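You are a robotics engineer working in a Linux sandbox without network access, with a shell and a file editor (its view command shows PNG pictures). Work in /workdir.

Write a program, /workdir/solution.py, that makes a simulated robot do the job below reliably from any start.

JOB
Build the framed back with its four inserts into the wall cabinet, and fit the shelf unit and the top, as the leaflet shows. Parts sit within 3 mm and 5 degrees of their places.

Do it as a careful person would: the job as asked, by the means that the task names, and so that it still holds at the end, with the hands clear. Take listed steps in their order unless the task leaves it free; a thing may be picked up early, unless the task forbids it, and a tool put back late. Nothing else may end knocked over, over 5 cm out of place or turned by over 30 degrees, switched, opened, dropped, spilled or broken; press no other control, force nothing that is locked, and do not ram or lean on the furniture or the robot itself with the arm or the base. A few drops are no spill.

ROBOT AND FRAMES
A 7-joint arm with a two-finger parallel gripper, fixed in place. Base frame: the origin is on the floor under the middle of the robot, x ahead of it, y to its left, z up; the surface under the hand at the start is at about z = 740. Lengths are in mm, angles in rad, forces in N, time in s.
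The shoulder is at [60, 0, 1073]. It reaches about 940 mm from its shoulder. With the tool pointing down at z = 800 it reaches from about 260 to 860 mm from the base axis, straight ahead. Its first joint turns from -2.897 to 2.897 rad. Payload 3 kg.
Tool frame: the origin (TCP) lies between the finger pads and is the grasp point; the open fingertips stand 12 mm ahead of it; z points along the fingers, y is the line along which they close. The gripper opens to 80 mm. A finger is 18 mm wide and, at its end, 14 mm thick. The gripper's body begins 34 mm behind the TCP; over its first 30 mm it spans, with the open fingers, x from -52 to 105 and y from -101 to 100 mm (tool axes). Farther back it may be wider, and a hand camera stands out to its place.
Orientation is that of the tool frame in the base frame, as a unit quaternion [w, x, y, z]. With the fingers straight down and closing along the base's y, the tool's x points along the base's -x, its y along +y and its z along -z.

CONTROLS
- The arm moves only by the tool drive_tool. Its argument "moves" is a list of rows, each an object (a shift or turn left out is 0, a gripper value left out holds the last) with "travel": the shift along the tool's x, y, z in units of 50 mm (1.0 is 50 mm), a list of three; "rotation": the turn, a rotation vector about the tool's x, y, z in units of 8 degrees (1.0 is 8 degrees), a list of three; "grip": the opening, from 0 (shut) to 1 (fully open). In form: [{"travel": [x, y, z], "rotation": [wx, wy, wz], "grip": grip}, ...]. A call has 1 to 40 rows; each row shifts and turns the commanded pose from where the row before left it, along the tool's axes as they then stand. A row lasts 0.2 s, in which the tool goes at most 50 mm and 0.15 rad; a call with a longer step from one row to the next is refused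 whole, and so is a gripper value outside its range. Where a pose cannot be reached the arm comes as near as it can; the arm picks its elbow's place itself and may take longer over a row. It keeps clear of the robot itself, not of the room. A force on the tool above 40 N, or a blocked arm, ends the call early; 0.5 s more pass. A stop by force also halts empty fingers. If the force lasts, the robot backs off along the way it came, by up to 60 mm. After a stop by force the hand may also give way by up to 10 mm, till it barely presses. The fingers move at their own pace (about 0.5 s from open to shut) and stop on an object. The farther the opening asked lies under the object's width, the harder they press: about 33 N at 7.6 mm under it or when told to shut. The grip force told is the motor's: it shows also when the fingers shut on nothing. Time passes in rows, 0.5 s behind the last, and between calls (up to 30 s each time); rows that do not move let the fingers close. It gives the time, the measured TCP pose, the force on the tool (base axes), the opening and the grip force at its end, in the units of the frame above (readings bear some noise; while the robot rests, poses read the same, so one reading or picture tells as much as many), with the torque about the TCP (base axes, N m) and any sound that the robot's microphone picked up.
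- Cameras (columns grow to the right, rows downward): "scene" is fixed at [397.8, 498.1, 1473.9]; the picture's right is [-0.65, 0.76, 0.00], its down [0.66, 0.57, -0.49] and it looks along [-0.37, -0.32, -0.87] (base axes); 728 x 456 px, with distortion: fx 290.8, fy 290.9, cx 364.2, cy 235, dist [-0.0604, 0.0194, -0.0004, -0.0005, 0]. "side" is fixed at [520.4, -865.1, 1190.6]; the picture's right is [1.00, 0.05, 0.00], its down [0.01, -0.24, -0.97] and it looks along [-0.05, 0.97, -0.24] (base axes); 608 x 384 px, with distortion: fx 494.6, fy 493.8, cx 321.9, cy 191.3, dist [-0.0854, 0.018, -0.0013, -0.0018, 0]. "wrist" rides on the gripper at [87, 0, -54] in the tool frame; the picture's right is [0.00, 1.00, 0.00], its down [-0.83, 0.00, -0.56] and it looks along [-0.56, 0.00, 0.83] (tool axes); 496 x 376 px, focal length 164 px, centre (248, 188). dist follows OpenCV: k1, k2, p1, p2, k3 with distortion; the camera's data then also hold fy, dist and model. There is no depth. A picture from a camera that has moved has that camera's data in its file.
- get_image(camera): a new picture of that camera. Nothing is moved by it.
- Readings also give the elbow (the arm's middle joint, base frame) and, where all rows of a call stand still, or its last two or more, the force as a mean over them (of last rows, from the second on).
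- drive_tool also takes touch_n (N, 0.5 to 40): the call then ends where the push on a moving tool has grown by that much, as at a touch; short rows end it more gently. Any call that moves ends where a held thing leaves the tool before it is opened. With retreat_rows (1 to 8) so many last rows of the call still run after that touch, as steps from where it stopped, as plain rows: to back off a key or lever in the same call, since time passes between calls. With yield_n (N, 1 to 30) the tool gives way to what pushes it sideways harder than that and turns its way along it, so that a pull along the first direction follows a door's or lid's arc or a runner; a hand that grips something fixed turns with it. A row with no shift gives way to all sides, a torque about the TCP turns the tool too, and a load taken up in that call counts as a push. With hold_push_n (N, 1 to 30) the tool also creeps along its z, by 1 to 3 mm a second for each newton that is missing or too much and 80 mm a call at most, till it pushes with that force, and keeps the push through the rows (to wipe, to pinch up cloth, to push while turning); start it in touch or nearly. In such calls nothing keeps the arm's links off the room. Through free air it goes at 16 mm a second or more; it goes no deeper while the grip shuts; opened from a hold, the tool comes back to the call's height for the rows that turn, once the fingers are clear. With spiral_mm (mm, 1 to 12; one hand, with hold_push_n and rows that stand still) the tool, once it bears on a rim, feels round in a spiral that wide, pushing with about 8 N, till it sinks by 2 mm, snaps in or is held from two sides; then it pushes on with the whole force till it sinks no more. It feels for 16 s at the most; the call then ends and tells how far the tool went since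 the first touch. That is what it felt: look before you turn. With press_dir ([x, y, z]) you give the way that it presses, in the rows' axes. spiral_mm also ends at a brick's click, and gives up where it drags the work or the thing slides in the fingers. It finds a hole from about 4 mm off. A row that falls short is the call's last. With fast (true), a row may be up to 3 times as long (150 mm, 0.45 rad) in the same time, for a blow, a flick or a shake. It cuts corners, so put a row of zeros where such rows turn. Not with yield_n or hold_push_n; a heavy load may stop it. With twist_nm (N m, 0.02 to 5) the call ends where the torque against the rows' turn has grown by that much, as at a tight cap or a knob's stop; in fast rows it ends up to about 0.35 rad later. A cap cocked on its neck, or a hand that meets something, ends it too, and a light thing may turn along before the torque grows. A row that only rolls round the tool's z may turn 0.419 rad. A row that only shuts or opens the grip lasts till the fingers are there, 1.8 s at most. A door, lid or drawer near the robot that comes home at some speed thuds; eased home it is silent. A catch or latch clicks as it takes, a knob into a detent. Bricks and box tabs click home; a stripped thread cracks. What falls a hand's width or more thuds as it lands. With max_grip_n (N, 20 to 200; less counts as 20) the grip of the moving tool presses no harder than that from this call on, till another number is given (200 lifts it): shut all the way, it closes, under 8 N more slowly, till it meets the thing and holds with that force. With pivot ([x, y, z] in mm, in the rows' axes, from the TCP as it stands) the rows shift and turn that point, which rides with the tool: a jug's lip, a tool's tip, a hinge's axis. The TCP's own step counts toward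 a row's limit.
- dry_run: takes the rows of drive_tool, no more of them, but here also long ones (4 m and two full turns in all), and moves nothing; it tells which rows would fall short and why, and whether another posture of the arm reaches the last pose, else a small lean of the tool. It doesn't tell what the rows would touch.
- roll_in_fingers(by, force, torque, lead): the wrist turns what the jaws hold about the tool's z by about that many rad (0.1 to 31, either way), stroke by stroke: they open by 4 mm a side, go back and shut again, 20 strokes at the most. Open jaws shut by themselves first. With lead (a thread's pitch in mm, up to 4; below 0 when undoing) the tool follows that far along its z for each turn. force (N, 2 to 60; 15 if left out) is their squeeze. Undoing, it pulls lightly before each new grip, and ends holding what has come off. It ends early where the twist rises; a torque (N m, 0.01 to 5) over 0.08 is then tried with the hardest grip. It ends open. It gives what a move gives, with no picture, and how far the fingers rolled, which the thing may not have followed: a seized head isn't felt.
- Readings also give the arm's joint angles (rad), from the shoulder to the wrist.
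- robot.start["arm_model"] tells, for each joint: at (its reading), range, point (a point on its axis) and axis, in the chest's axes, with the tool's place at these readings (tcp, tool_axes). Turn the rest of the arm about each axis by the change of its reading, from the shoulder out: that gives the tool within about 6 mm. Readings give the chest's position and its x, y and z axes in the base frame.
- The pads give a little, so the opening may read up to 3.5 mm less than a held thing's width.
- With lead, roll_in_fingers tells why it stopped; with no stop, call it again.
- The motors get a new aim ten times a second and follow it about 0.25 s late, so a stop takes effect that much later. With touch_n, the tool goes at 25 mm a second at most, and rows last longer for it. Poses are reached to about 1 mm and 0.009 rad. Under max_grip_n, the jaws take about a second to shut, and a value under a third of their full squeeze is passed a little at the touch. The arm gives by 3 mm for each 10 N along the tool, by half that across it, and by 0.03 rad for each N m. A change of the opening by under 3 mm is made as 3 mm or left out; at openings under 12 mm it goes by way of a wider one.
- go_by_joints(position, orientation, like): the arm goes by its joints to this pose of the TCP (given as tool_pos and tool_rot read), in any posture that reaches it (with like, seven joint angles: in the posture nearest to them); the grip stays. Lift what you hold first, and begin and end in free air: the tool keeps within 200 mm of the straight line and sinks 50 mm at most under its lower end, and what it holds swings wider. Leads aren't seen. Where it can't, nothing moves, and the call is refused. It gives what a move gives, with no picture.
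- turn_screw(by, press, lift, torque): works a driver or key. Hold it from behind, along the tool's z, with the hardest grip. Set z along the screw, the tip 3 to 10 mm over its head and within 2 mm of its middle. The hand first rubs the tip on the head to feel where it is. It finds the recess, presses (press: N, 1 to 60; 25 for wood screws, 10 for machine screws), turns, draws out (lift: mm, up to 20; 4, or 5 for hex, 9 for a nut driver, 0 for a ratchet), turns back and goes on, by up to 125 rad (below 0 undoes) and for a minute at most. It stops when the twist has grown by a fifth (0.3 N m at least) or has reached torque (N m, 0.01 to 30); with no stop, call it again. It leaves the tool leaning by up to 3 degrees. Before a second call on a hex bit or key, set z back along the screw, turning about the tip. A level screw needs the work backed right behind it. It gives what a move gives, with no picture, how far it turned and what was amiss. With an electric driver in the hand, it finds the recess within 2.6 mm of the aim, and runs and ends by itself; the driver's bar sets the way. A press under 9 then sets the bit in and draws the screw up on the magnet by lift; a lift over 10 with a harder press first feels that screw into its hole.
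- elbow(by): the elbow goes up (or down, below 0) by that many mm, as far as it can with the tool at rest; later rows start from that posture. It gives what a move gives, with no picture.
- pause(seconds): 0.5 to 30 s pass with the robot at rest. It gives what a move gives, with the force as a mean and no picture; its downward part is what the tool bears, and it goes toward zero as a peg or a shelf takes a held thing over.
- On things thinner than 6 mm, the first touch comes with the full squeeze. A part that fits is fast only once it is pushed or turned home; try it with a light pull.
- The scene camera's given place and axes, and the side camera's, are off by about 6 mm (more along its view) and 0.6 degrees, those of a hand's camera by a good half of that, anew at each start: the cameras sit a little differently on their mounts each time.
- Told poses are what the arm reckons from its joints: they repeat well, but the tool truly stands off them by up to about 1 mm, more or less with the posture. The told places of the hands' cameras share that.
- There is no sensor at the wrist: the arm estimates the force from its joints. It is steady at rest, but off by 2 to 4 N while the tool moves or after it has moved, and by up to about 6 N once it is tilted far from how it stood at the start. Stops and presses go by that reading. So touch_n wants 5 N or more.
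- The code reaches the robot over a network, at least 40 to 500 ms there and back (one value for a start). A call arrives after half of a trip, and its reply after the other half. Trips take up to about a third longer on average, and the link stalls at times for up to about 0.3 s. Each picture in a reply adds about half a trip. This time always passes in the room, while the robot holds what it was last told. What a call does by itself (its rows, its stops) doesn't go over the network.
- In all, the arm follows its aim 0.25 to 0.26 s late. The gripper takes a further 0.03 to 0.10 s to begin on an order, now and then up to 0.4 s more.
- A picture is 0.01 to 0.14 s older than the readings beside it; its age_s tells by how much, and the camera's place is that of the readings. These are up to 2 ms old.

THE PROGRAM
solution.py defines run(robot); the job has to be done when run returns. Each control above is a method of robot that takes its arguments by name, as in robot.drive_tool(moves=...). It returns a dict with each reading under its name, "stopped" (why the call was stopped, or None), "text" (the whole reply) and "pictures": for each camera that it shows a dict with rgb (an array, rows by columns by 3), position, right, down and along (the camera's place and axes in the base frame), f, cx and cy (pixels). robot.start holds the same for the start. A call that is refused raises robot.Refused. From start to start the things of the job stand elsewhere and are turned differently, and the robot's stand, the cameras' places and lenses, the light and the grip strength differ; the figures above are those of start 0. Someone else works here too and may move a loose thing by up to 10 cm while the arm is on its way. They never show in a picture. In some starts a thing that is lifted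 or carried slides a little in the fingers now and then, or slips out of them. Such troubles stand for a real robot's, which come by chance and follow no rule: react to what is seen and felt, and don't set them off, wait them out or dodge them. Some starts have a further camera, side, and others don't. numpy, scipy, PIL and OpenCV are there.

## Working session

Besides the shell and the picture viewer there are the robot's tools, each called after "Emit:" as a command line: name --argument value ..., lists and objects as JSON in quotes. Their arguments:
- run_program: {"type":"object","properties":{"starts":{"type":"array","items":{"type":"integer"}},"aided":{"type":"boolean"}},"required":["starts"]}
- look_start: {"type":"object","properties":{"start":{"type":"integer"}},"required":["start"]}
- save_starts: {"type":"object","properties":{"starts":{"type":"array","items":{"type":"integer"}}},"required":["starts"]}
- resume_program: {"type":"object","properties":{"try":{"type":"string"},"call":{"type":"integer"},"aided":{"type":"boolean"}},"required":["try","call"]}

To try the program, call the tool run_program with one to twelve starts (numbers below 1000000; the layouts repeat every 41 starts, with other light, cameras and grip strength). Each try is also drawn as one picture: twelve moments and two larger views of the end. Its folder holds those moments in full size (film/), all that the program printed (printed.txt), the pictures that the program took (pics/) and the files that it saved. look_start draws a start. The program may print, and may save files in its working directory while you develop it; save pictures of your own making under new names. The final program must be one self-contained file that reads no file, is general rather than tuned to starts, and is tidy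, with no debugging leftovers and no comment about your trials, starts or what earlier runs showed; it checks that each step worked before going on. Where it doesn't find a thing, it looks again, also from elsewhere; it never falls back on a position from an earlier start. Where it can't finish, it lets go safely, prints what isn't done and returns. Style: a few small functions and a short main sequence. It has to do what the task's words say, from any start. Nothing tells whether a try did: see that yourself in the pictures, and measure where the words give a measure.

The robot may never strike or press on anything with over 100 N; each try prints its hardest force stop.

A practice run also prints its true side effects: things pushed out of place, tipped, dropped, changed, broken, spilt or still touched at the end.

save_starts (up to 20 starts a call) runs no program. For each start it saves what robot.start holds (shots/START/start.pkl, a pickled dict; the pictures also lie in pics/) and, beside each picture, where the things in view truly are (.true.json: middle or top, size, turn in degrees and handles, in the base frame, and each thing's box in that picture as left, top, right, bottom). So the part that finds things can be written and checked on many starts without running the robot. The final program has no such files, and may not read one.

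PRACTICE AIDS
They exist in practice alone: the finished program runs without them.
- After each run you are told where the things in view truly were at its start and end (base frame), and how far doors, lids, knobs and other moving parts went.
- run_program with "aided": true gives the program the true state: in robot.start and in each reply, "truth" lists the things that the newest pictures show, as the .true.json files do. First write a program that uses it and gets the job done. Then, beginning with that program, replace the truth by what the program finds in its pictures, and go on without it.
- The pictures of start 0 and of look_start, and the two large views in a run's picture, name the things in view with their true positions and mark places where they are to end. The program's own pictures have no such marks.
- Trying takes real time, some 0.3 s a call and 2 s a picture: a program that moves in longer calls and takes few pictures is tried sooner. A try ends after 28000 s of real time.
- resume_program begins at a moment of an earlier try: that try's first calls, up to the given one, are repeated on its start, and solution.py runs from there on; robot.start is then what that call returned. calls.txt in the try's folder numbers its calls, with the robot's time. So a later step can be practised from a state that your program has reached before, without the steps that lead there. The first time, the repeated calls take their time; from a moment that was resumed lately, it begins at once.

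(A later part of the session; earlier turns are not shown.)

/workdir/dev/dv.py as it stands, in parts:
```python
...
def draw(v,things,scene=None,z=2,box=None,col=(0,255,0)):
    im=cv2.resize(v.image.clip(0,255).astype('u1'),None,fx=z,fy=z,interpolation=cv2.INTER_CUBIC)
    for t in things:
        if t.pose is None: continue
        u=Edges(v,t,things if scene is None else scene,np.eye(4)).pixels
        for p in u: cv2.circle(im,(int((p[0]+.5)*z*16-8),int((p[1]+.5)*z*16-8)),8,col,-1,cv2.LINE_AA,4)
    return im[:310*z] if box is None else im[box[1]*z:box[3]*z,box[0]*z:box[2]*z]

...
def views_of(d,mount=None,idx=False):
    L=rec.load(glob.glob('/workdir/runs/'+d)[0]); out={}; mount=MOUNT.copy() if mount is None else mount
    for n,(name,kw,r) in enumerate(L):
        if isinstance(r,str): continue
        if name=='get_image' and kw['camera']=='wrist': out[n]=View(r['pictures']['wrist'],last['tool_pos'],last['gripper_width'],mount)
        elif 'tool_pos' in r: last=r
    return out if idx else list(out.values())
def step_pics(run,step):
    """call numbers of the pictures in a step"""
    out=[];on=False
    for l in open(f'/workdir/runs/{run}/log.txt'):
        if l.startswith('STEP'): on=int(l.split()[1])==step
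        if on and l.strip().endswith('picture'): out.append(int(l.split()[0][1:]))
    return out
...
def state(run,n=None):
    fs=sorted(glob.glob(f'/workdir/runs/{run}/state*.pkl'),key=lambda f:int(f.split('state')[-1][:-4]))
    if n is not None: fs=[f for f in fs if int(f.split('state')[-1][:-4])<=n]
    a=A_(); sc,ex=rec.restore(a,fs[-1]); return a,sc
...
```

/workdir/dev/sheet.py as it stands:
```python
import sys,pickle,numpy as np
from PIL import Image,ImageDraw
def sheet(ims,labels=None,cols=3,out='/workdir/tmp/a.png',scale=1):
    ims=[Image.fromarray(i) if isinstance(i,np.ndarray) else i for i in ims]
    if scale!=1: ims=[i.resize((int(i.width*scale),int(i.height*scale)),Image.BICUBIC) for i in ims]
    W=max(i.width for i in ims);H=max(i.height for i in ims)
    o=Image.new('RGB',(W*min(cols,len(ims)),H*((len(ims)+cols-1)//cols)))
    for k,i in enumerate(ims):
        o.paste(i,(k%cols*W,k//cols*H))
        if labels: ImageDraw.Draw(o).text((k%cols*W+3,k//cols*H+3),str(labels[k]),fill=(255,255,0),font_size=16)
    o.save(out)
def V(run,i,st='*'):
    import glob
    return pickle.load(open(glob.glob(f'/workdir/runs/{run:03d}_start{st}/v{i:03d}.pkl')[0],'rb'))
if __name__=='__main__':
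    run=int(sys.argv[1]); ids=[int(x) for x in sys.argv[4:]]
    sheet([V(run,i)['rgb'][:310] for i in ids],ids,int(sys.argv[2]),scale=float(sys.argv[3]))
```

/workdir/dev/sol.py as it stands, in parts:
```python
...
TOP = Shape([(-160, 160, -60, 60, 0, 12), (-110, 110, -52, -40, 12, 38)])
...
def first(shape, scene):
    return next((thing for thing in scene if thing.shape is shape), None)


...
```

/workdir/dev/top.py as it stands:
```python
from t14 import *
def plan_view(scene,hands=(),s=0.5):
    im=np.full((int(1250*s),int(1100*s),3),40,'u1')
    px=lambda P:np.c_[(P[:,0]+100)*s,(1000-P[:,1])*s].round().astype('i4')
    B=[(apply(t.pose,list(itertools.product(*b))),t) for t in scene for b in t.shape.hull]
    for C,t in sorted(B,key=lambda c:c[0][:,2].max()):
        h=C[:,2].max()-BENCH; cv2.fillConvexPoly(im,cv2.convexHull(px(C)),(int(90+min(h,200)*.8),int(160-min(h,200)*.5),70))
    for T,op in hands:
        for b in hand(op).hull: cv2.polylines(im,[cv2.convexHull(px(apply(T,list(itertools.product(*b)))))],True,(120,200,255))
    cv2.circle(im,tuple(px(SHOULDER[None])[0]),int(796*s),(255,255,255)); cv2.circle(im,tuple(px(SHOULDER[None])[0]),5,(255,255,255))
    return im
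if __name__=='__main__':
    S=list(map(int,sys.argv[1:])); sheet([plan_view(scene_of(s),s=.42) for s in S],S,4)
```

```bash
cd /workdir; cat src/e_planning.py src/f_handling.py
```

```text
# ---------------------------------------------------------------- planning

# Where the fingers may take a part: the thickness between them, the grip's frame, shifts along it and up from it.
GRIPS = {BOTTOM_RAIL: (12, pose(z=22), (0, 25, 50, 75, 100, 120, 136), (0, 3)),
         MID_RAIL: (12, pose(z=18), (0, 25, 50, 75, 95, 110), (0, 7)),
         TOP_RAIL: (12, pose(z=18), (0, 25, 50, 75, 100, 120, 136), (0, 7)),
         STILE: (12, pose(x=-5, z=143), (0, 7), (0, 6, 13)),
         MUNTIN: (12, pose(z=54), (0,), (0, 6)),
         INSERT: (4, pose(z=46), (0, 15, 30, 45), (0, 12)),
         SHELF: (10, pose(x=-67, z=88, rz=90), (0, 18, 32), (0, 4)),
         TOP: (12, pose(y=-46, z=28), (0, 25, 50, 75, 100), (0, 4))}
Hold = collections.namedtuple("Hold", "cost grasp width lean opening joints seat")


def ajar(width):
    """The opening at which the fingers just clear a part."""
    return max(width + 5, 13)


def standing_grasps(shape):
    width, frame, shifts, rises = GRIPS[shape]
    for x, z, turn, tilt in itertools.product({*shifts, *np.negative(shifts)}, rises, (0, 180), (0, -12, 12, -24, 24, -36, -48)):
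        cost = (x / (25 if shape is TOP else 35)) ** 2 + z / 4 + abs(tilt) / 12
        yield cost, frame @ pose(x, 0, z, rz=turn) @ DOWN @ pose(ry=tilt), width


def lying_grasps(shape, turn):
    """From above, or slanting so that the hand can give the part a quarter turn; the fingertips just clear the ground."""
    body = Shape(shape.hull[0]) if shape is SHELF else shape
    for heading in range(0, 360, 90):
        frame = inv(resting(body, pose(rz=heading) @ turn))
        length, width, height = abs((body.high - body.low) @ frame[:3, :3])
        shifts = {0} | {side * (length / 2 - end) for side in (1, -1) for end in (8, 22, 45, 65) if end < length / 2}
        for x, tilt in itertools.product(shifts if width < 72 else (), (0, 20, 42, -48)):
            fingertip = 12 * np.cos(np.radians(tilt)) + 9 * np.sin(np.radians(abs(tilt)))
            z = max(height - 18, fingertip + height / 5)
            yield abs(x) / 40 + abs(tilt) / 20 - 5, frame @ pose(x, 0, z) @ DOWN @ pose(ry=tilt), width


@functools.cache
def grasps(shape, way):
    """Costs, tool poses in its frame and widths for taking a part that lies in one of the ways; the best first."""
    found = lying_grasps(shape, LIES[way]) if way else standing_grasps(shape)
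    return sorted(((cost, grasp, width) for cost, grasp, width in found
                   if gap(Thing(hand(round(ajar(width))), grasp), Thing(shape, np.eye(4))) > 2), key=lambda f: f[0])


def reach(tool, height, opening, scene, limit=np.inf):
    """Cost and posture for coming straight down to a pose from a height; no posture where the cost is over the limit."""
    def tightness(room):
        return max(0, 12 - room) / 3 + max(0, 3 - room) * 3 if room > 0 else np.inf

    base = tightness(hand_room(tool, opening, scene))
    best = (limit - base, None)
    for extra, joints in enumerate(postures(tool) if best[0] > 0 else ()):
        way = [joints]
        while len(way) < 3 and way[-1] is not None:
            way.append(solve(raised(tool, height * len(way) / 2), way[-1]))
        if way[-1] is not None:
            margin = np.minimum(way - JOINT_LOW, JOINT_HIGH - way).min()
            cost = extra + tightness(arm_room(joints, scene) - 3) + max(0, 0.2 - margin) * 20
            best = min(best, (cost, way[-1]), key=lambda b: b[0])
        if best[0] <= extra + 1:
            break
    return (np.inf, None) if best[1] is None else (base + best[0], best[1])


def descent(tool, height, arm, scene):
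    """A posture from which the arm can come straight down to a pose."""
    for things in (scene, []):
        if (joints := reach(tool, height, arm.opening, things)[1]) is not None:
            return joints
    raise Trouble("the place is out of reach")


def take(part, grasp, width, scene, limit):
    """The best way to close on a part with a grasp, or None; on the bench, the hand may be offset or lean sideways."""
    loose, best = not part.carrier and not lie(part.pose), None
    for y, roll in ((0, 0), (1.5, 0), (-1.5, 0), (0, 9), (0, -9), (0, 18), (0, -18))[:7 if loose else 1]:
        lean, opening, extra = pose(y=y, rx=roll), ajar(width) + abs(roll) / 2.2, abs(y) + abs(roll) / 1.5
        if extra < limit:
            cost, joints = reach(part.pose @ grasp @ lean, 90, opening, scene, limit - extra)
            if joints is not None:
                best, limit = Hold(cost + extra, grasp, width, lean, opening, joints, None), cost + extra
    return best


def on_bench(part, scene):
    """Whether at least the middle half of a part is over the bench."""
    points = apply(inv(first(FURNITURE, scene).pose) @ part.pose, (part.shape.points + part.shape.middle) / 2)
    return ((BENCH_TOP.low - 20 < points) & (points < BENCH_TOP.high + 10))[:, :2].all()


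def spots(part, turn, scene):
    """Free places on the bench for a part that is turned so, the nearest first."""
    heading = (part.pose @ inv(LIES[lie(part.pose)]))[:, 0]
    here = pose(*part.middle[:2], BENCH, rz=np.degrees(np.arctan2(heading[1], heading[0])))
    room = 12 if lie(part.pose) else min(8, *(gap(part, thing) - 1 for thing in scene))
    steps = (0, 35, -35, 70, -70, 110, -110, 160, -160, 220, -220, 300, -300)
    for x, y, yaw in sorted(itertools.product(steps, steps, (0, 25, -25, 60, -60, 90)), key=lambda m: norm(np.multiply(m, (1, 1, 2)))):
        spot = Thing(part.shape, here @ pose(x, y, rz=yaw) @ resting(part.shape, turn))
        if on_bench(spot, scene) and all(gap(spot, thing, 13) > room for thing in scene):
            yield spot


def vacant(seats, scene):
    return [seat for seat in seats if all(norm(t.middle - seat.middle) > 35 for t in riders(seat.carrier, scene))]


def stands(part, scene):
    """Seats in a rack or on the bench in which a quarter turn stands a fallen part upright, or at least on end."""
    shape, way = part.shape, lie(part.pose)
    on_end = way == 1 or (way > 3 and shape not in POSTS)
    turns = LIES[2:4] if on_end else LIES[:1 + (shape in REVERSIBLE)]
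    if shape in FLAT or (shape is MID_RAIL and on_end):
        rack = first(POST_RACK if shape in POSTS else INSERT_RACK, scene)
        sockets = [Thing(kind, place, rack) for kind, place in CONTENTS[rack.shape] if kind in (shape, INSERT)]
        return [Thing(shape, raised(socket.place, 6 * (shape is MID_RAIL)) @ resting(shape, turn), rack)
                for socket in vacant(sockets, scene) for turn in turns]
    return [spot for turn in turns for spot in itertools.islice(spots(part, turn, scene), 0, 40, 5)]


def choose_hold(part, seats, scene, limit):
    """The hold that best suits both where a part is and one of its seats, or None; a fallen part's seats are its stands."""
    best, turns = None, (0, 180)[:1 + (part.shape in SYMMETRIC)]
    seats = [Thing(seat.shape, seat.place @ pose(rz=turn), seat.carrier)
             for seat in (stands(part, scene) if lie(part.pose) else seats) for turn in turns]
    for cost, grasp, width in grasps(part.shape, lie(part.pose)):
        goals = [(seat, goal) for seat in seats if (goal := seat.pose @ grasp)[2, 2] < -0.6]
        hold = cost < limit and goals and take(part, grasp, width, scene, limit - cost)
        for seat, goal in goals if hold else ():
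            blind = seat.carrier and ((seat.place @ grasp)[0, 0] * seat.place[0, 3] > 20 or goal[2, 0] > 0.6)
            total = cost + hold.cost + 8 * bool(blind) + 6 * bool(hold.lean[1, 2])
            height = 225 - seat.place[2, 3] if seat.carrier is scene[0] else 70
            if total < limit and (total := total + reach(goal, height, ajar(width), scene, limit - total)[0]) < limit:
                best, limit = hold._replace(cost=total, seat=seat), total
    return best


def free_way(tools, joints, opening, scene):
    """Whether arm and hand have room as the tool goes on from a posture through some poses."""
    for tool in tools:
        joints = solve(tool, joints)
        if joints is None or arm_room(joints, scene) < 5 or hand_room(tool, opening, scene) < 1:
            return False
    return True


def passable(part, hold, spot, height, scene):
    """Whether a held part can go to a spot and be let go there: straight at a height over the bench, or else by the joints."""
    start, goal = part.pose @ hold.grasp @ hold.lean, spot.pose @ hold.grasp
    if height is None:
        return reach(goal, 90, hold.opening, scene, 15)[1] is not None
    room = min(5, *(gap(part, thing) - 1 for thing in scene))
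    tools = between(raised(start, height), raised(goal, height), 15, 6) + [goal, raised(goal, 80)]
    return free_way(tools, hold.joints, hold.opening, scene) and all(
        gap(Thing(part.shape, tool @ inv(hold.grasp)), thing, 6) >= room for tool in tools for thing in scene)


def choose_shift(part, seats, scene, later):
    """How to shift a part, or one beside it, such that it can be taken to its seat in a later scene; or None."""
    later = without(part, later)
    for thing in [part] + [t for t in later if t.shape in GRIPS and not t.carrier and gap(part, t) < 25]:
        way, others = lie(thing.pose), without(thing, scene)
        holds = [hold._replace(cost=hold.cost + cost / 4) for cost, grasp, width in grasps(thing.shape, way)
                 if (hold := take(thing, grasp, width, others, 28))]
        holds.sort(key=lambda hold: hold.cost)
        for spot in spots(thing, LIES[way], others) if holds else ():
            moved, rest = (spot, later) if thing is part else (part, without(thing, later) + [spot])
            for height, hold in itertools.product((0.5, 50, 130, None), holds[:12]) if choose_hold(moved, seats, rest, 12) else ():
                balanced = thing.shape is not TOP or abs(hold.grasp[0, 3]) < 60
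                if (height == 0.5 or balanced) and passable(thing, hold, spot, height, others):
                    return thing, hold, spot, height
    return None


def choose_stroke(part, scene):
    """A posture from which the shut fingers can press on a part, where, and the stroke that takes it farthest into the open."""
    points, best = apply(part.pose, part.shape.points), (0, None)
    rooms = [min(gap(part, thing), 2) - 2.5 for thing in scene]
    length = part.pose[:3, np.argmax(part.shape.high - part.shape.low)] * part.shape.radius
    for angle, far in itertools.product(range(0, 360, 30), (75, 35)):
        stroke = pose(rz=angle)[:3, 0] * far
        way = [Thing(part.shape, pose(*stroke * share) @ part.pose) for share in (0.1, 0.25, 0.5, 0.75, 1)]
        if not on_bench(way[-1], scene) or any(gap(moved, thing, 2) < room for moved in way for thing, room in zip(scene, rooms)):
            continue
        freedom = min(gap(way[-1], thing, 40) for thing in scene) + 150 - max(700, norm((way[-1].middle - SHOULDER)[:2])) / 8
        for share, heading in itertools.product((0, 0.35, -0.35, 0.7, -0.7), range(0, 360, 45)):
            point = part.middle + share * length
            top = points[norm((points - point)[:, :2], axis=1) < 38, 2].max()
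            start, merit = pose(*point[:2], top + 12, rz=heading) @ DOWN, freedom - 20 * abs(share)
            if merit > best[0] and (joints := reach(start, 60, 0, scene, 8)[1]) is not None:
                if free_way(between(start, pose(*stroke - (0, 0, 5)) @ start, 15, 6), joints, 0, scene):
                    best = merit, (joints, start, stroke)
    return best[1]


def choose_part(shape, seats, scene):
    """The loose part of a shape to go next and its hold, if it has a good one: a fallen one, or else the farthest."""
    parts = [t for t in scene if t.shape is shape and t.carrier is not scene[0]]
    parts.sort(key=lambda t: (not lie(t.pose), -norm(t.middle - SHOULDER)))
    for limit, part in itertools.product((15, 28) if shape in FLAT else (15,), parts):
        if hold := choose_hold(part, seats, without(part, scene), limit):
            return part, hold
    return parts[0], None


def overhead(joints, height):
    """The posture with the tool turned about the same way, but at a height and well within reach."""
    tool = link_poses(joints)[-1]
    radius = np.clip(norm((tool[:3, 3] - SHOULDER)[:2]), 380, 540)
    tool[:3, 3] = viewpoint(bearing(tool[:3, 3]), radius, height)[:3, 3]
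    return next((q for turn in (0, 25, -25, 50, -50) if (q := solve(tool @ pose(rz=turn), joints)) is not None), joints)


def room_along(arm, postures, scene):
    """How near arm, hand and load come to anything while they swing through some postures."""
    steps = [q for a, b in zip(postures, postures[1:]) for q in np.linspace(a, b, int(abs(b - a).max() / 0.06) + 1)]
    return min(min(arm_room(q, scene), hand_room(link_poses(q)[-1], arm.opening, scene, arm.load)) for q in steps)


def in_the_open(arm, joints, height, scene):
    """The posture raised straight up till it has room all round and is at least so high, as far as the arm reaches."""
    while link_poses(joints)[-1][2, 3] < BENCH + height or room_along(arm, [joints] * 2, scene) < 30:
        if (higher := solve(raised(link_poses(joints)[-1], 20), joints)) is None:
            break
        joints = higher
    return joints


def travel(arm, goal, scene):
    """Go to a posture: straight up out of a narrow place, by the joints through free air, and straight down."""
    room, route = 5, None
    for low, high in ((0, 460), (300, 460), (480, 560)):
        start, end = (in_the_open(arm, joints, low, scene) for joints in (arm.joints, goal))
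        for stops in ([], [end], [start], [start, end]):
            way = [start, *(overhead(stop, high) for stop in stops), end]
            if room < 26 and (here := room_along(arm, way, scene)) > room:
                room, route = here, way
    print("   travel", round(room), route and len(route), route and [round((link_poses(a)[-1] - link_poses(b)[-1])[2, 3]) for a, b in ((route[0], arm.joints), (route[-1], goal))])
    if not route or (route[0] is not arm.joints and arm.slide(link_poses(route[0])[-1], step=20)):
        raise Unreachable("the arm finds no free way")
    for joints in route[1:]:
        arm.swing(joints)
    if route[-1] is not goal and arm.slide(link_poses(goal)[-1], step=20, touch_n=15):
        raise Unreachable("the hand meets something on its way down")


# ---------------------------------------------------------------- picking up

def steer(arm, target, **options):
    """Bring the load, or else the tool, to a pose, making good what the moves before missed by."""
    held = arm.load.place if arm.load else np.eye(4)
    tool = pose(*arm.lag) @ target @ inv(held)
    stopped = arm.slide(tool, step=np.clip(norm((tool - arm.aim)[:3, 3]) / 4, 1.5, 6), **options)
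    if not stopped:
        arm.lag = (arm.lag + 0.6 * (target - arm.pose @ held)[:3, 3]).clip(-1, 1) * (1, 1, 0)
    return stopped


def sight(part, views, scene, sigma):
    """Fit a part that waits. One in a rack is seen edge-on, so the rack and its neighbours tell where it is."""
    if part.carrier:
        fit(part.carrier, views, scene, np.multiply(sigma, 0.6), carried=riders(part.carrier, scene))
        return fit(Thing(part.shape, part.pose), views, without(part, scene), (0.2, 0.5, 0.2, 0.5, 0.1, 0.3))
    return fit(part, views, scene, sigma)


def look_at(arm, point, heading, scene):
    """A close view of a point from one side, as a list that is empty if the hand has no room there."""
    for height in (100, 170, 250):
        if (joints := reach(pose(*point, rz=heading) @ pose(-70, 0, height) @ DOWN, 0, arm.opening, scene, 3)[1]) is not None:
            with contextlib.suppress(Unreachable):
                travel(arm, joints, scene)
                return [arm.look()]
    return []


def side_view(arm, rail, scene):
    """A view across a rail, which shows both its ends."""
    across = np.degrees(np.arctan2(rail.pose[1, 0], rail.pose[0, 0])) + 90
    across += 180 * (np.cos(np.radians(across - bearing(rail.middle))) < 0)
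    return look_at(arm, rail.middle, across, scene) or look_at(arm, rail.middle, across + 180, scene)


def falls(thing, views, scene, radius):
    """Guesses at where a thing is now: by its outline as it stands or lies level, and by its silhouette as it lies anyhow."""
    shape, silhouettes = thing.shape, Silhouettes(thing.shape, views, scene)
    ways = (4,) if shape in FLAT else (0, 4) if shape in RAILS else (0, 4, 5) if shape is SHELF else (0,)
    rests = [raised(resting(shape, LIES[way]), BENCH + z) for way in ways for z in (0, 14)[:1 + (shape in RAILS + FLAT)]]
    places = [place for rest in rests for _, place in candidates(shape, rest, views, thing.middle, radius)]
    return [(silhouettes.likeness(place), place) for place in places + silhouettes.search(thing.middle, radius)]


def strayed(views, scene, least):
    """The things that are loose on the bench and not where some views should show them."""
    shown = [t for t in scene if t.shape in (CARCASS, *GRIPS) and not t.carrier and in_sight(t, views, scene)]
    scores = [fit(Thing(t.shape, t.pose), views, without(t, scene), (1.5, 1.5, 0.7, 0.15, 0.15, 0.5)) for t in shown]
    print("   watch", [(t.name, round(float(s), 2)) for t, s in zip(shown, scores)])
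    return [t for t, score in zip(shown, scores) if score < least]


def relocate(arm, thing, views, radius, known, scene):
    """Find a thing among the known ones in some views, and measure it closely if it has fallen; returns whether it is found."""
    if sight(thing, views, known, RESTING) > 0.7:
        return True
    found = Thing(thing.shape, thing.pose)
    if not locate(found, falls(found, views, known, radius), views, known, 1.05):
        return False
    print("! found again", thing.name, offset(thing.pose, found.pose), found.pose[2, :3])
    if found.pose[2, 2] < 0.999 or thing.shape in FLAT:
        headings = bearing(found.middle) + np.arange(0, 360, 90)
        views = views[-3:] + [view for heading in headings for view in look_at(arm, found.middle, heading, scene)]
        if not locate(found, [(0.6, found.pose)] + falls(found, views, known, thing.shape.radius / 2), views, known, 1.15):
            return False
        print("! measured", thing.name, offset(thing.pose, found.pose), found.pose[2, :3])
    thing.carrier, thing.pose = None if lie(found.pose) else thing.carrier, found.pose
    return True


def find_again(arm, thing, scene):
    """Look for a thing and any that it has knocked: around the place where it was, and then from farther off."""
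    azimuth, radius, views = bearing(thing.middle), min(norm((thing.middle - SHOULDER)[:2]), 660), []
    for turn, height, search in ((0, 320, 220), (20, 400, 350), (45, 400, 700)):
        for side in (-1, 0, 1):
            for joints in itertools.islice(postures(viewpoint(azimuth - side * turn, radius, height, 70 * side)), 1):
                with contextlib.suppress(Unreachable):
                    travel(arm, joints, scene)
                    views.append(arm.look())
                    views[-1].free &= ~views[-1].cover([arm.load] if arm.load else [], 3)
        lost = [thing] + strayed(views, without(thing, scene), 0.5)
        known = [t for t in scene if t not in lost]
        for one in sorted(lost, key=lambda t: -t.shape.radius):
            known += [one] * relocate(arm, one, views, search, known, scene)
        if thing in known:
            return
    raise Trouble(f"the {thing.name} is not found")


def seize(arm, part, hold, scene):
    """Close the fingers on a part and return True, or else find anew what was not in its place."""
    arm.grip(hold.opening)
    views = side_view(arm, part, scene) if part.shape in RAILS and not part.carrier else []
    travel(arm, hold.joints, scene)
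    arm.lag[:] = 0
    views.append(arm.look())
    before = part.pose
    score, lost = sight(part, views, scene, RESTING), strayed(views[-1:], scene, 0.3)
    print("   far fit %.2f" % score, offset(before, part.pose))
    if score > 0.5 and not lost and not arm.slide(raised(part.pose @ hold.grasp @ hold.lean, 40), step=10, touch_n=15):
        views.append(arm.look())
        before = part.pose
        sight(part, views, scene, (1, 1, 0.7, 0.15, 0.15, 0.5))
        score = fit(Thing(part.shape, part.pose), views[-1:], without(part, scene), (0.3, 0.5, 0.3, 0.3, 0.1, 0.3))
        print("   near fit %.2f" % score, offset(before, part.pose))
        if score > 0.3 and not steer(arm, part.pose @ hold.grasp @ hold.lean, touch_n=15):
            arm.grip(0)
            missed = offset(part.pose @ hold.grasp @ hold.lean, arm.pose)
            print("   gripped", arm.opening, missed)
            if -2.5 < arm.opening - hold.width < 2.5 + 12 * abs(hold.lean[1, 2]):
                arm.load, arm.home = part, Thing(part.shape, part.place, part.carrier)
                part.place, part.carrier = inv(hold.grasp @ pose(missed[0], 0, missed[2], ry=missed[4])), arm
                scene.remove(part)
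                return True
            arm.grip(hold.opening)
    arm.slide(link_poses(hold.joints)[-1])
    for thing in lost or [part]:
        find_again(arm, thing, scene)
    return False


def release(arm, seat, scene):
    """Open the fingers and draw them off upward, leaving the load in a seat."""
    part, arm.load = arm.load, None
    arm.grip(ajar(arm.opening))
    part.place, part.carrier = seat.place, seat.carrier
    scene.append(part)
    arm.slide(raised(arm.pose, 30), step=10)
    arm.slide(raised(arm.aim, 50))


def shift(arm, plan, scene):
    """Drag or carry a part to another spot on the bench; returns whether the hand got hold of it."""
    part, hold, spot, height = plan
    print("   shift", part.name, round(hold.cost, 1), offset(DOWN, hold.grasp), offset(np.eye(4), hold.lean), offset(part.pose, spot.pose), height)
    if not seize(arm, part, hold, scene):
        return False
    goal = raised(spot.pose, np.clip(part.middle[2] - spot.middle[2], -1, 1)) @ inv(part.place)
    arm.slide(raised(arm.aim, height or 90), step=10)
    if height:
        arm.slide(raised(goal, height), raised(goal, -1 * (height > 1)), step=6, touch_n=12)
    else:
        insert(arm, spot, scene)
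    release(arm, Thing(part.shape, part.pose), scene)
    return True


def rake(arm, part, scene):
    """Draw a part that the fingers cannot get round into the open, by pressing on it."""
    before = part.pose
    find_again(arm, part, scene)
    if norm(offset(before, part.pose)) > 8:
        return
    if not (plan := choose_stroke(part, without(part, scene))):
        raise Trouble(f"the hand cannot get at the {part.name}")
    joints, start, stroke = plan
    print("! rake", part.name, start[:3, 3], stroke)
    arm.grip(0)
    travel(arm, joints, scene)
    arm.slide(raised(start, 3), step=10, touch_n=8)
    arm.slide(*[arm.aim] * 10, pose(*stroke) @ arm.aim, step=3, hold_push_n=8)
    arm.slide(raised(arm.aim, 80), step=20)
    part.place, part.carrier = pose(*stroke / 2) @ part.pose, None
    find_again(arm, part, scene)


def fetch(arm, shape, seats, scene):
    """Pick up a part of a shape, after shifting it if it lies badly; returns the seat that the hold suits."""
    for _ in range(6):
        part, hold = choose_part(shape, seats, scene)
        if not hold and not part.carrier and (plan := choose_shift(part, seats, scene, scene)):
            shift(arm, plan, scene)
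            continue
        hold = hold or choose_hold(part, seats, without(part, scene), 28)
        if not hold:
            rake(arm, part, scene)
            continue
        print("   hold", part.name, round(hold.cost, 1), offset(DOWN, hold.grasp), offset(np.eye(4), hold.lean))
        if seize(arm, part, hold, scene):
            if arm.slide(raised(arm.aim, 30), step=10, touch_n=20):
                print("! stuck")
            arm.slide(raised(arm.aim, 60))
            for thing in (part, arm.home, hold.seat) if lie(hold.seat.pose) == 1 else ():
                thing.place = thing.place @ resting(shape, LIES[1])         # the same either way up
            return hold.seat
    raise Trouble(f"the {NAMES[shape]} cannot be picked up")
```

```bash
cd /workdir; awk '/STEP 12/{f=1} f' runs/033_start221/log.txt | grep -E "fit carcass|watch|put back|seen|gripped|hold " | cut -c1-200; echo; awk '/STEP 10/{f=1} /STEP 12/{f=0} f' runs/033_start221/log.txt | grep -E "fit carcass|watch|put back|seen|gripped|hold |STEP" | cut -c1-200; tail -30 runs/033_start221/printed.txt | cut -c1-250
```

```text
   hold top 0.6 [  -0.  -46.  -28.   -0.   -0. -180.] [0. 0. 0. 0. 0. 0.]
   watch [('carcass', 0.88), ('top', 0.95)]
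   gripped 11.9 [ 0.52 -0.05 -0.69 -0.03 -0.13  0.02]
   fit carcass 0.52 [-0.05  0.07 -0.51 -0.   -0.   -0.12] 0.70 [-2.11 -3.8  -0.03  0.    0.    0.26]
! put back
   hold top 0.6 [  -0.  -46.  -28.   -0.   -0. -180.] [0. 0. 0. 0. 0. 0.]
   watch [('carcass', 0.88), ('top', 0.94)]
   gripped 11.9 [-0.23  0.12 -0.52  0.09 -0.04  0.01]
   fit carcass 0.39 [0.03 0.03 0.14 0.   0.   0.01] 0.73 [-0.34 -0.17  0.09  0.    0.    0.09]
! put back
   hold top 0.6 [ -0. -46. -28.   0.   0.   0.] [0. 0. 0. 0. 0. 0.]
   watch [('carcass', 0.84), ('top', 0.94)]
   gripped 11.9 [-0.27  0.63 -0.46 -0.14 -0.02 -0.09]
   fit carcass 0.26 [ 0.51  1.26 -0.93  0.    0.    0.22] 0.37 [-1.18  2.56  0.04 -0.   -0.   -0.6 ]
! put back
   hold top 0.6 [  -0.  -46.  -28.   -0.   -0. -180.] [0. 0. 0. 0. 0. 0.]
   watch [('carcass', 0.87), ('top', 0.94)]
   gripped 11.9 [-0.33 -0.41 -0.88  0.13 -0.06  0.02]
   fit carcass 0.43 [ 1.22 -1.02 -0.87 -0.   -0.    0.08] 0.74 [ 0.22 -4.62 -0.11  0.    0.    0.99]
! put back
   hold top 0.6 [ -0. -46. -28.   0.   0.   0.] [0. 0. 0. 0. 0. 0.]
   watch [('carcass', 0.84), ('top', 0.94)]
   gripped 11.9 [-0.46 -0.3  -0.45  0.01  0.06 -0.24]
   fit carcass 0.21 [-1.11  0.81 -0.84  0.    0.   -0.06] 0.34 [-1.8   2.97 -0.03  0.   -0.   -0.22]
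   watch []
   fit carcass 0.50 [ 0.34 -0.32 -0.79  0.    0.    0.22] 0.45 [-0.07  1.19 -0.16 -0.    0.    0.27]
   seen 0.65 [ 0.72  0.1   0.57  0.07 -0.06 -0.  ] [-0.62  0.48 -0.94 -0.   -0.   -0.04]

STEP 10 insert
   hold insert 0.0 [ -0.   0. -46.   0.   0.   0.] [0. 0. 0. 0. 0. 0.]
   watch [('carcass', 0.82), ('top', 0.76)]
   gripped 4.3 [ 0.13  0.02 -0.91  0.09 -0.09  0.06]
   fit carcass 0.70 [-0.21  0.1   0.13  0.   -0.    0.08] 0.71 [-0.66  0.3   0.47  0.   -0.    0.06]
   fit carcass 0.70 [-0.19  0.41 -0.06  0.    0.   -0.06] 0.70 [-0.16  0.44 -0.06  0.    0.   -0.07]
   fit carcass 0.71 [ 0.27 -0.22  0.15  0.   -0.    0.04] 0.71 [ 0.44 -0.34  0.08  0.   -0.    0.07]
   fit carcass 0.73 [-0.36  0.07 -0.54  0.    0.   -0.05] 0.72 [-0.43  0.14 -0.62  0.   -0.   -0.07]
   fit carcass 0.67 [ 0.59 -0.2   0.12 -0.   -0.    0.02] 0.58 [ 0.69 -0.22  0.04  0.   -0.    0.03]
   seen 0.39 [-0.02  0.24  0.39 -0.04 -0.02  0.02] [-1.05 -0.08 -1.91  0.   -0.   -0.13]
STEP 11 top rail
   hold top rail 2.8 [  25.    0.  -25.   -0.   -0. -180.] [0. 0. 0. 0. 0. 0.]
   watch [('carcass', 0.75), ('top', 0.77), ('top rail', 0.9)]
   gripped 11.9 [-0.12  0.06 -0.24  0.03 -0.08 -0.16]
   fit carcass 0.93 [ 0.16  0.11 -0.21  0.   -0.    0.05] 0.94 [ 0.75  0.24 -0.18  0.   -0.    0.32]
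   fit carcass 0.79 [-0.32 -0.15  0.18  0.    0.   -0.08] 0.80 [-0.66  0.13  0.2   0.   -0.   -0.16]
   fit carcass 0.84 [ 0.06  0.07  0.25  0.   -0.   -0.13] 0.83 [-0.15  0.24  0.33  0.    0.   -0.2 ]
   fit carcass 0.78 [-0.28  0.07  0.22  0.   -0.   -0.02] 0.79 [-0.56  0.31  0.26  0.   -0.   -0.07]
   fit carcass 0.90 [-0.27 -0.23  0.21  0.    0.   -0.05] 0.90 [-0.3  -0.27  0.36  0.   -0.   -0.06]
   seen 0.71 [-0.06 -0.42  0.39  0.01  0.19 -0.01] [-1.08 -0.1  -0.72  0.01  0.    0.05]
! put back
! put back
! put back
! put back
! end
real 2568 s, waiting 2283 s, 996 calls
```

```bash
cd /workdir; cat dev/dv.py dev/rec.py dev/rp.py; for r in runs/033_*; do echo $r; awk '/STEP 12/{f=1} f' $r/log.txt | grep -E "fit carcass|RETRY|seen" | cut -c1-150 | head -8; done
```

```text
import os; os.environ['OMP_NUM_THREADS']='1'; os.environ['OPENBLAS_NUM_THREADS']='1'
import sys; sys.path.insert(0,'/workdir/dev')
from sol import *
import sol, time, pickle, glob
from sheet import sheet, V
np.set_printoptions(suppress=True,precision=2,linewidth=170)
def pp(T): return np.r_[T[:3,3],Rotation.from_matrix(T[:3,:3]).as_euler('xyz',degrees=True)]
def draw(v,things,scene=None,z=2,box=None,col=(0,255,0)):
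    im=cv2.resize(v.image.clip(0,255).astype('u1'),None,fx=z,fy=z,interpolation=cv2.INTER_CUBIC)
    for t in things:
        if t.pose is None: continue
        u=Edges(v,t,things if scene is None else scene,np.eye(4)).pixels
        for p in u: cv2.circle(im,(int((p[0]+.5)*z*16-8),int((p[1]+.5)*z*16-8)),8,col,-1,cv2.LINE_AA,4)
    return im[:310*z] if box is None else im[box[1]*z:box[3]*z,box[0]*z:box[2]*z]

import rec
def views_of(d,mount=None,idx=False):
    L=rec.load(glob.glob('/workdir/runs/'+d)[0]); out={}; mount=MOUNT.copy() if mount is None else mount
    for n,(name,kw,r) in enumerate(L):
        if isinstance(r,str): continue
        if name=='get_image' and kw['camera']=='wrist': out[n]=View(r['pictures']['wrist'],last['tool_pos'],last['gripper_width'],mount)
        elif 'tool_pos' in r: last=r
    return out if idx else list(out.values())
def step_pics(run,step):
    """call numbers of the pictures in a step"""
    out=[];on=False
    for l in open(f'/workdir/runs/{run}/log.txt'):
        if l.startswith('STEP'): on=int(l.split()[1])==step
        if on and l.strip().endswith('picture'): out.append(int(l.split()[0][1:]))
    return out
class A_: 
    def __init__(s): s.mount=MOUNT.copy()
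def state(run,n=None):
    fs=sorted(glob.glob(f'/workdir/runs/{run}/state*.pkl'),key=lambda f:int(f.split('state')[-1][:-4]))
    if n is not None: fs=[f for f in fs if int(f.split('state')[-1][:-4])<=n]
    a=A_(); sc,ex=rec.restore(a,fs[-1]); return a,sc
def pics(run,step,which=None):
    a,sc=state(run); vs=views_of(run,a.mount,True); ids=step_pics(run,step)
    return [vs[i] for i in (ids if which is None else [ids[k] for k in which])]
"""Dev wrapper: records every call and reply."""
import os; os.environ['OMP_NUM_THREADS']='1'
import sys,pickle,time,traceback,numpy as np
np.set_printoptions(suppress=True,precision=2,linewidth=170)
class Rec:
    def __init__(s,robot):
        s.robot=robot; s.start=robot.start; s.Refused=robot.Refused; s.f=open('calls.pkl','wb'); s.n=0; s.t0=time.time(); s.wait=0
        pickle.dump(('start',{},dict(robot.start)),s.f)
    def __getattr__(s,name):
        def call(**kw):
            t=time.time(); s.n+=1
            try: r=getattr(s.robot,name)(**kw)
            except s.Refused as e:
                pickle.dump((name,kw,str(e)),s.f); print(f'  #{s.n} {name} REFUSED',e); raise
            s.wait+=time.time()-t
            pickle.dump((name,kw,dict(r)),s.f); s.f.flush()
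            if name not in('get_image','pause'):
                print(f"""  #{s.n} {name[:5]} t={r.get('clock')} p={r.get('tool_pos')} F={r.get("wrist_force")} T={r.get("torque")} w={r.get('gripper_width')} {(r.get('stopped') or '')[:60]}""")
            elif name=='get_image': print(f'  #{s.n} picture')
            return r
        return call
def wrap(fn,robot):
    out=sys.stdout; sys.stdout=open('log.txt','w',buffering=1); r=Rec(robot)
    try: fn(r)
    except Exception: traceback.print_exc(file=sys.stdout); print(traceback.format_exc()[-300:],file=out)
    print('real %.0f s, waiting %.0f s, %d calls'%(time.time()-r.t0,r.wait,r.n))
    sys.stdout=out
    print(''.join(l for l in open('log.txt') if l.startswith(('!','real','Not done')))[-600:])
def load(d):
    L=[]
    with open(d+'/calls.pkl','rb') as f:
        while True:
            try: L.append(pickle.load(f))
            except EOFError: return L
def save(robot,arm,scene,**extra):
    """state for resume_program, by call number"""
    idx=lambda c: None if c is None else 'arm' if c is arm else scene.index(c)
    one=lambda t: t and (t.name,t.place,idx(t.carrier))
    pickle.dump(dict(v=2,mount=arm.mount,aim=arm.aim,load=one(arm.load),home=one(arm.home),scene=[one(t) for t in scene],extra=extra),open(f'state{robot.n}.pkl','wb'))
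    print('== state',robot.n)
def restore(arm,path):
    import sol
    SH={v:k for k,v in sol.NAMES.items()}
    S=pickle.load(open(path,'rb')); arm.mount[:]=S['mount']; arm.aim=S['aim']
    if 'v' not in S:
        scene=[sol.Thing(SH[n],T) for n,T,d in S['scene']]
        for t,(n,T,d) in zip(scene,S['scene']):
            if d.get('seat') is not None: t.carrier,t.place=scene[0],d['seat']
            elif t.shape in sol.FLAT:
                t.carrier=[r for r in scene if r.shape is (sol.INSERT_RACK if t.shape is sol.INSERT else sol.POST_RACK)][0]; t.pose=T
                t.place=min((p for s,p in sol.CONTENTS[t.carrier.shape]),key=lambda p:np.linalg.norm((p-t.place)[:3,3]))
        return scene,S['extra']
    scene=[sol.Thing(SH[n],T) for n,T,c in S['scene']]
    car=lambda c: None if c is None else arm if c=='arm' else scene[c]
    for t,(n,T,c) in zip(scene,S['scene']): t.carrier=car(c)
    arm.load,arm.home=[x and sol.Thing(SH[x[0]],x[1],car(x[2])) for x in (S['load'],S['home'])]
    return scene,S['extra']
"""Replay a run's recorded replies from a saved state up to a call number; returns arm, scene."""
from top import *
sol.shift=shift
class End(BaseException): pass
class Fake:
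    class Refused(Exception): pass
    def __init__(s,run,n0,n1):
        s.L=rec.load('/workdir/runs/'+run); s.n=n0; s.n1=n1
        s.start=next(r for _,_,r in s.L[n0::-1] if not isinstance(r,str) and 'tool_pos' in r)
    def __getattr__(s,name):
        def call(**kw):
            if s.n>=s.n1 or s.n+1>=len(s.L): raise End
            s.n+=1; nm,_,r=s.L[s.n]
            if nm!=name: print('replay diverges at',s.n,nm,name); raise End
            if isinstance(r,str): raise s.Refused(r)
            return r
        return call
def replay(run,n1,drop=None,quiet=True):
    fs=sorted(int(f.split('state')[-1][:-4]) for f in glob.glob(f'/workdir/runs/{run}/state*.pkl'))
    n0=max(n for n in fs[:-1] if n<n1); r=Fake(run,n0,n1); arm=Arm(r); scene=rec.restore(arm,f'/workdir/runs/{run}/state{n0}.pkl')[0]
    fetch0=sol.fetch; todo=[drop] if drop else []
    def clumsy(arm,shape,seats,scene):
        seat=fetch0(arm,shape,seats,scene)
        if todo:
            todo.pop(); load,arm.load=arm.load,None
            for _ in range(3+(drop=='swing')): arm.read(r.drive_tool())
            arm.aim=arm.pose; arm.load=load; raise Dropped()
        return seat
    sol.fetch=clumsy
    with contextlib.redirect_stdout(io.StringIO() if quiet else sys.stdout):
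        try: build(arm,FRAME+FILLING,scene)
        except End: pass
        except Trouble as t: print('trouble',t,file=sys.stderr); arm.tb=t.__traceback__
    sol.fetch=fetch0
    return arm,scene
def frame_of(tb,name):
    while tb:
        if tb.tb_frame.f_code.co_name==name: f=tb.tb_frame.f_locals
        tb=tb.tb_next
    return f
def keep(arm,scene,name,**extra):
    class R: n=0
    cwd=os.getcwd(); os.chdir('/workdir/tmp'); rec.save(R,arm,scene,joints=arm.joints,pose=arm.pose,opening=arm.opening,**extra); os.rename('state0.pkl',name+'.pkl'); os.chdir(cwd)
def back(name):
    a=A_(); sc,ex=rec.restore(a,f'/workdir/tmp/{name}.pkl'); a.__dict__.update(ex); return a,sc
def gym_replay(run,step,n1=10**6,quiet=True):
    """Replay one practice drop of a gym run; returns arm, scene (arm.tb = traceback of a Trouble)."""
    L=open(f'/workdir/runs/{run}/log.txt').read().split('\n'); i=next(i for i,l in enumerate(L) if l.startswith(f'STEP {step} '))
    n0=int(L[i-1].split()[-1]); name=L[i].split(None,2)[2]; kind=next((l.split()[-1] for l in L[i:] if 'practice drop' in l),None)
    r=Fake(run,n0,n1); arm=Arm(r); scene=rec.restore(arm,f'/workdir/runs/{run}/state{n0}.pkl')[0]; only=[]; f0,c0=sol.fetch,sol.choose_part
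    def clumsy(arm,shape,seats,scene):
        seat=f0(arm,shape,seats,scene)
        if not only:
            only.append(arm.load); load,arm.load=arm.load,None
            for _ in range(3+(kind=='swing')): arm.read(r.drive_tool())
            arm.aim=arm.pose; arm.load=load; raise Dropped()
        if in_cabinet(seat): raise End
        return seat
    sol.fetch=clumsy; sol.choose_part=lambda sh,se,sc:(only[0],choose_hold(only[0],se,without(only[0],sc),15)) if only else c0(sh,se,sc)
    shape,places=next(s for s in FRAME+FILLING if NAMES[s[0]].startswith(name))
    with contextlib.redirect_stdout(io.StringIO() if quiet else sys.stdout):
        try: install(arm,shape,open_seats(shape,places,scene),scene)
        except End as t: arm.tb=t.__traceback__
        except Trouble as t: print('trouble',t,file=sys.stderr); arm.tb=t.__traceback__
    sol.fetch,sol.choose_part=f0,c0; arm.part=only[0] if only else None
    return arm,scene
runs/033_start205
   seen 0.72 [-0.1  -0.2   0.51  0.14  0.01 -0.14] [ 0.82 -0.84 -0.48  0.    0.    0.17]
runs/033_start206
   fit carcass 0.39 [ 0.36 -0.53 -0.2  -0.    0.    0.14] 0.35 [-0.27  0.12  0.15 -0.    0.    0.37]
   seen 0.61 [-0.66 -0.19  1.34  0.11 -0.02 -0.12] [-0.19 -1.55 -0.55  0.    0.    0.05]
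runs/033_start207
   fit carcass 0.48 [ 0.58 -0.15  0.23 -0.    0.    0.07] 0.50 [ 1.97 -0.51 -0.33  0.   -0.   -0.4 ]
   seen 0.66 [ 0.19  0.32 -2.68  0.25 -0.15 -0.02] [ 0.04 -3.79  3.68  0.    0.   -0.01]
runs/033_start210
   seen 0.90 [-0.   -0.89  0.84 -0.05 -0.05  0.02] [ 0.06  0.12 -0.15  0.   -0.    0.27]
runs/033_start211
   fit carcass 0.71 [ 0.22 -0.35  0.17 -0.    0.    0.07] 0.71 [ 0.22 -0.4   0.1  -0.   -0.    0.1 ]
   seen 0.91 [-0.08 -0.59  0.6   0.01 -0.04  0.01] [ 0.52 -0.57  0.46  0.   -0.    0.02]
runs/033_start213
   fit carcass 0.69 [-0.14  0.08 -0.18  0.    0.    0.02] 0.69 [-0.09  0.08 -0.22  0.   -0.   -0.01]
   seen 0.63 [-0.68  0.15  0.54 -0.02 -0.07 -0.08] [ 0.63 -0.55  0.03  0.   -0.   -0.1 ]
runs/033_start215
   fit carcass 0.51 [ 0.19  0.06 -0.13  0.    0.    0.06] 0.49 [-0.09  0.34 -0.01  0.   -0.    0.2 ]
   seen 0.72 [1.08 0.56 0.87 0.08 0.   0.05] [-1.04  0.11 -0.54 -0.   -0.    0.06]
runs/033_start217
   fit carcass 0.62 [ 0.13  0.42  0.1   0.    0.   -0.05] 0.73 [ 1.23  0.29 -0.35  0.    0.   -0.44]
   seen 0.74 [0.17 0.17 0.48 0.03 0.05 0.07] [-0.82 -1.25  0.45 -0.    0.    0.21]
runs/033_start220
   fit carcass 0.36 [-0.2  -0.98 -0.11  0.   -0.    0.17] 0.36 [-0.35 -1.09 -0.17  0.   -0.    0.26]
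   seen 0.67 [-0.35 -0.18  0.79  0.11 -0.08 -0.19] [ 0.36 -0.88 -0.75  0.   -0.    0.08]
runs/033_start221
   fit carcass 0.52 [-0.05  0.07 -0.51 -0.   -0.   -0.12] 0.70 [-2.11 -3.8  -0.03  0.    0.    0.26]
   RETRY
   RETRY
   RETRY
   RETRY
   RETRY
   RETRY
   RETRY
runs/033_start223
   fit carcass 0.66 [-0.1  -0.01 -0.06  0.   -0.    0.15] 0.68 [ 0.02 -0.4   0.47  0.    0.    0.19]
   seen 0.90 [ 0.28 -0.42  0.9  -0.01  0.04  0.1 ] [ 0.15 -0.31 -0.67  0.    0.   -0.  ]
runs/033_start224
   fit carcass 0.66 [ 0.2   0.21 -0.32  0.   -0.   -0.07] 0.62 [ 0.29 -0.16 -0.17  0.   -0.   -0.15]
   seen 0.61 [ 0.26  0.16  0.86  0.07  0.05 -0.04] [-0.12 -0.75 -0.91  0.    0.    0.08]
```

```bash
cd /workdir/dev; cat > t90.py <<'E'
from dv import *
run='033_start221'
a,sc=state(run,533); vs=views_of(run,a.mount,True)
ids=[i for i in step_pics(run,12)]
print(ids[:12])
top=first(TOP,sc)
ims=[]
for i in (551,554):
    v=vs[i]; ims.append(draw(v,[sc[0]],sc,z=3))
cv2.imwrite('../tmp/a.png',np.vstack(ims)[...,::-1])
E
python t90.py
```

```text
[537, 540, 548, 551, 554, 561, 569, 577, 585, 593, 601, 609]
```

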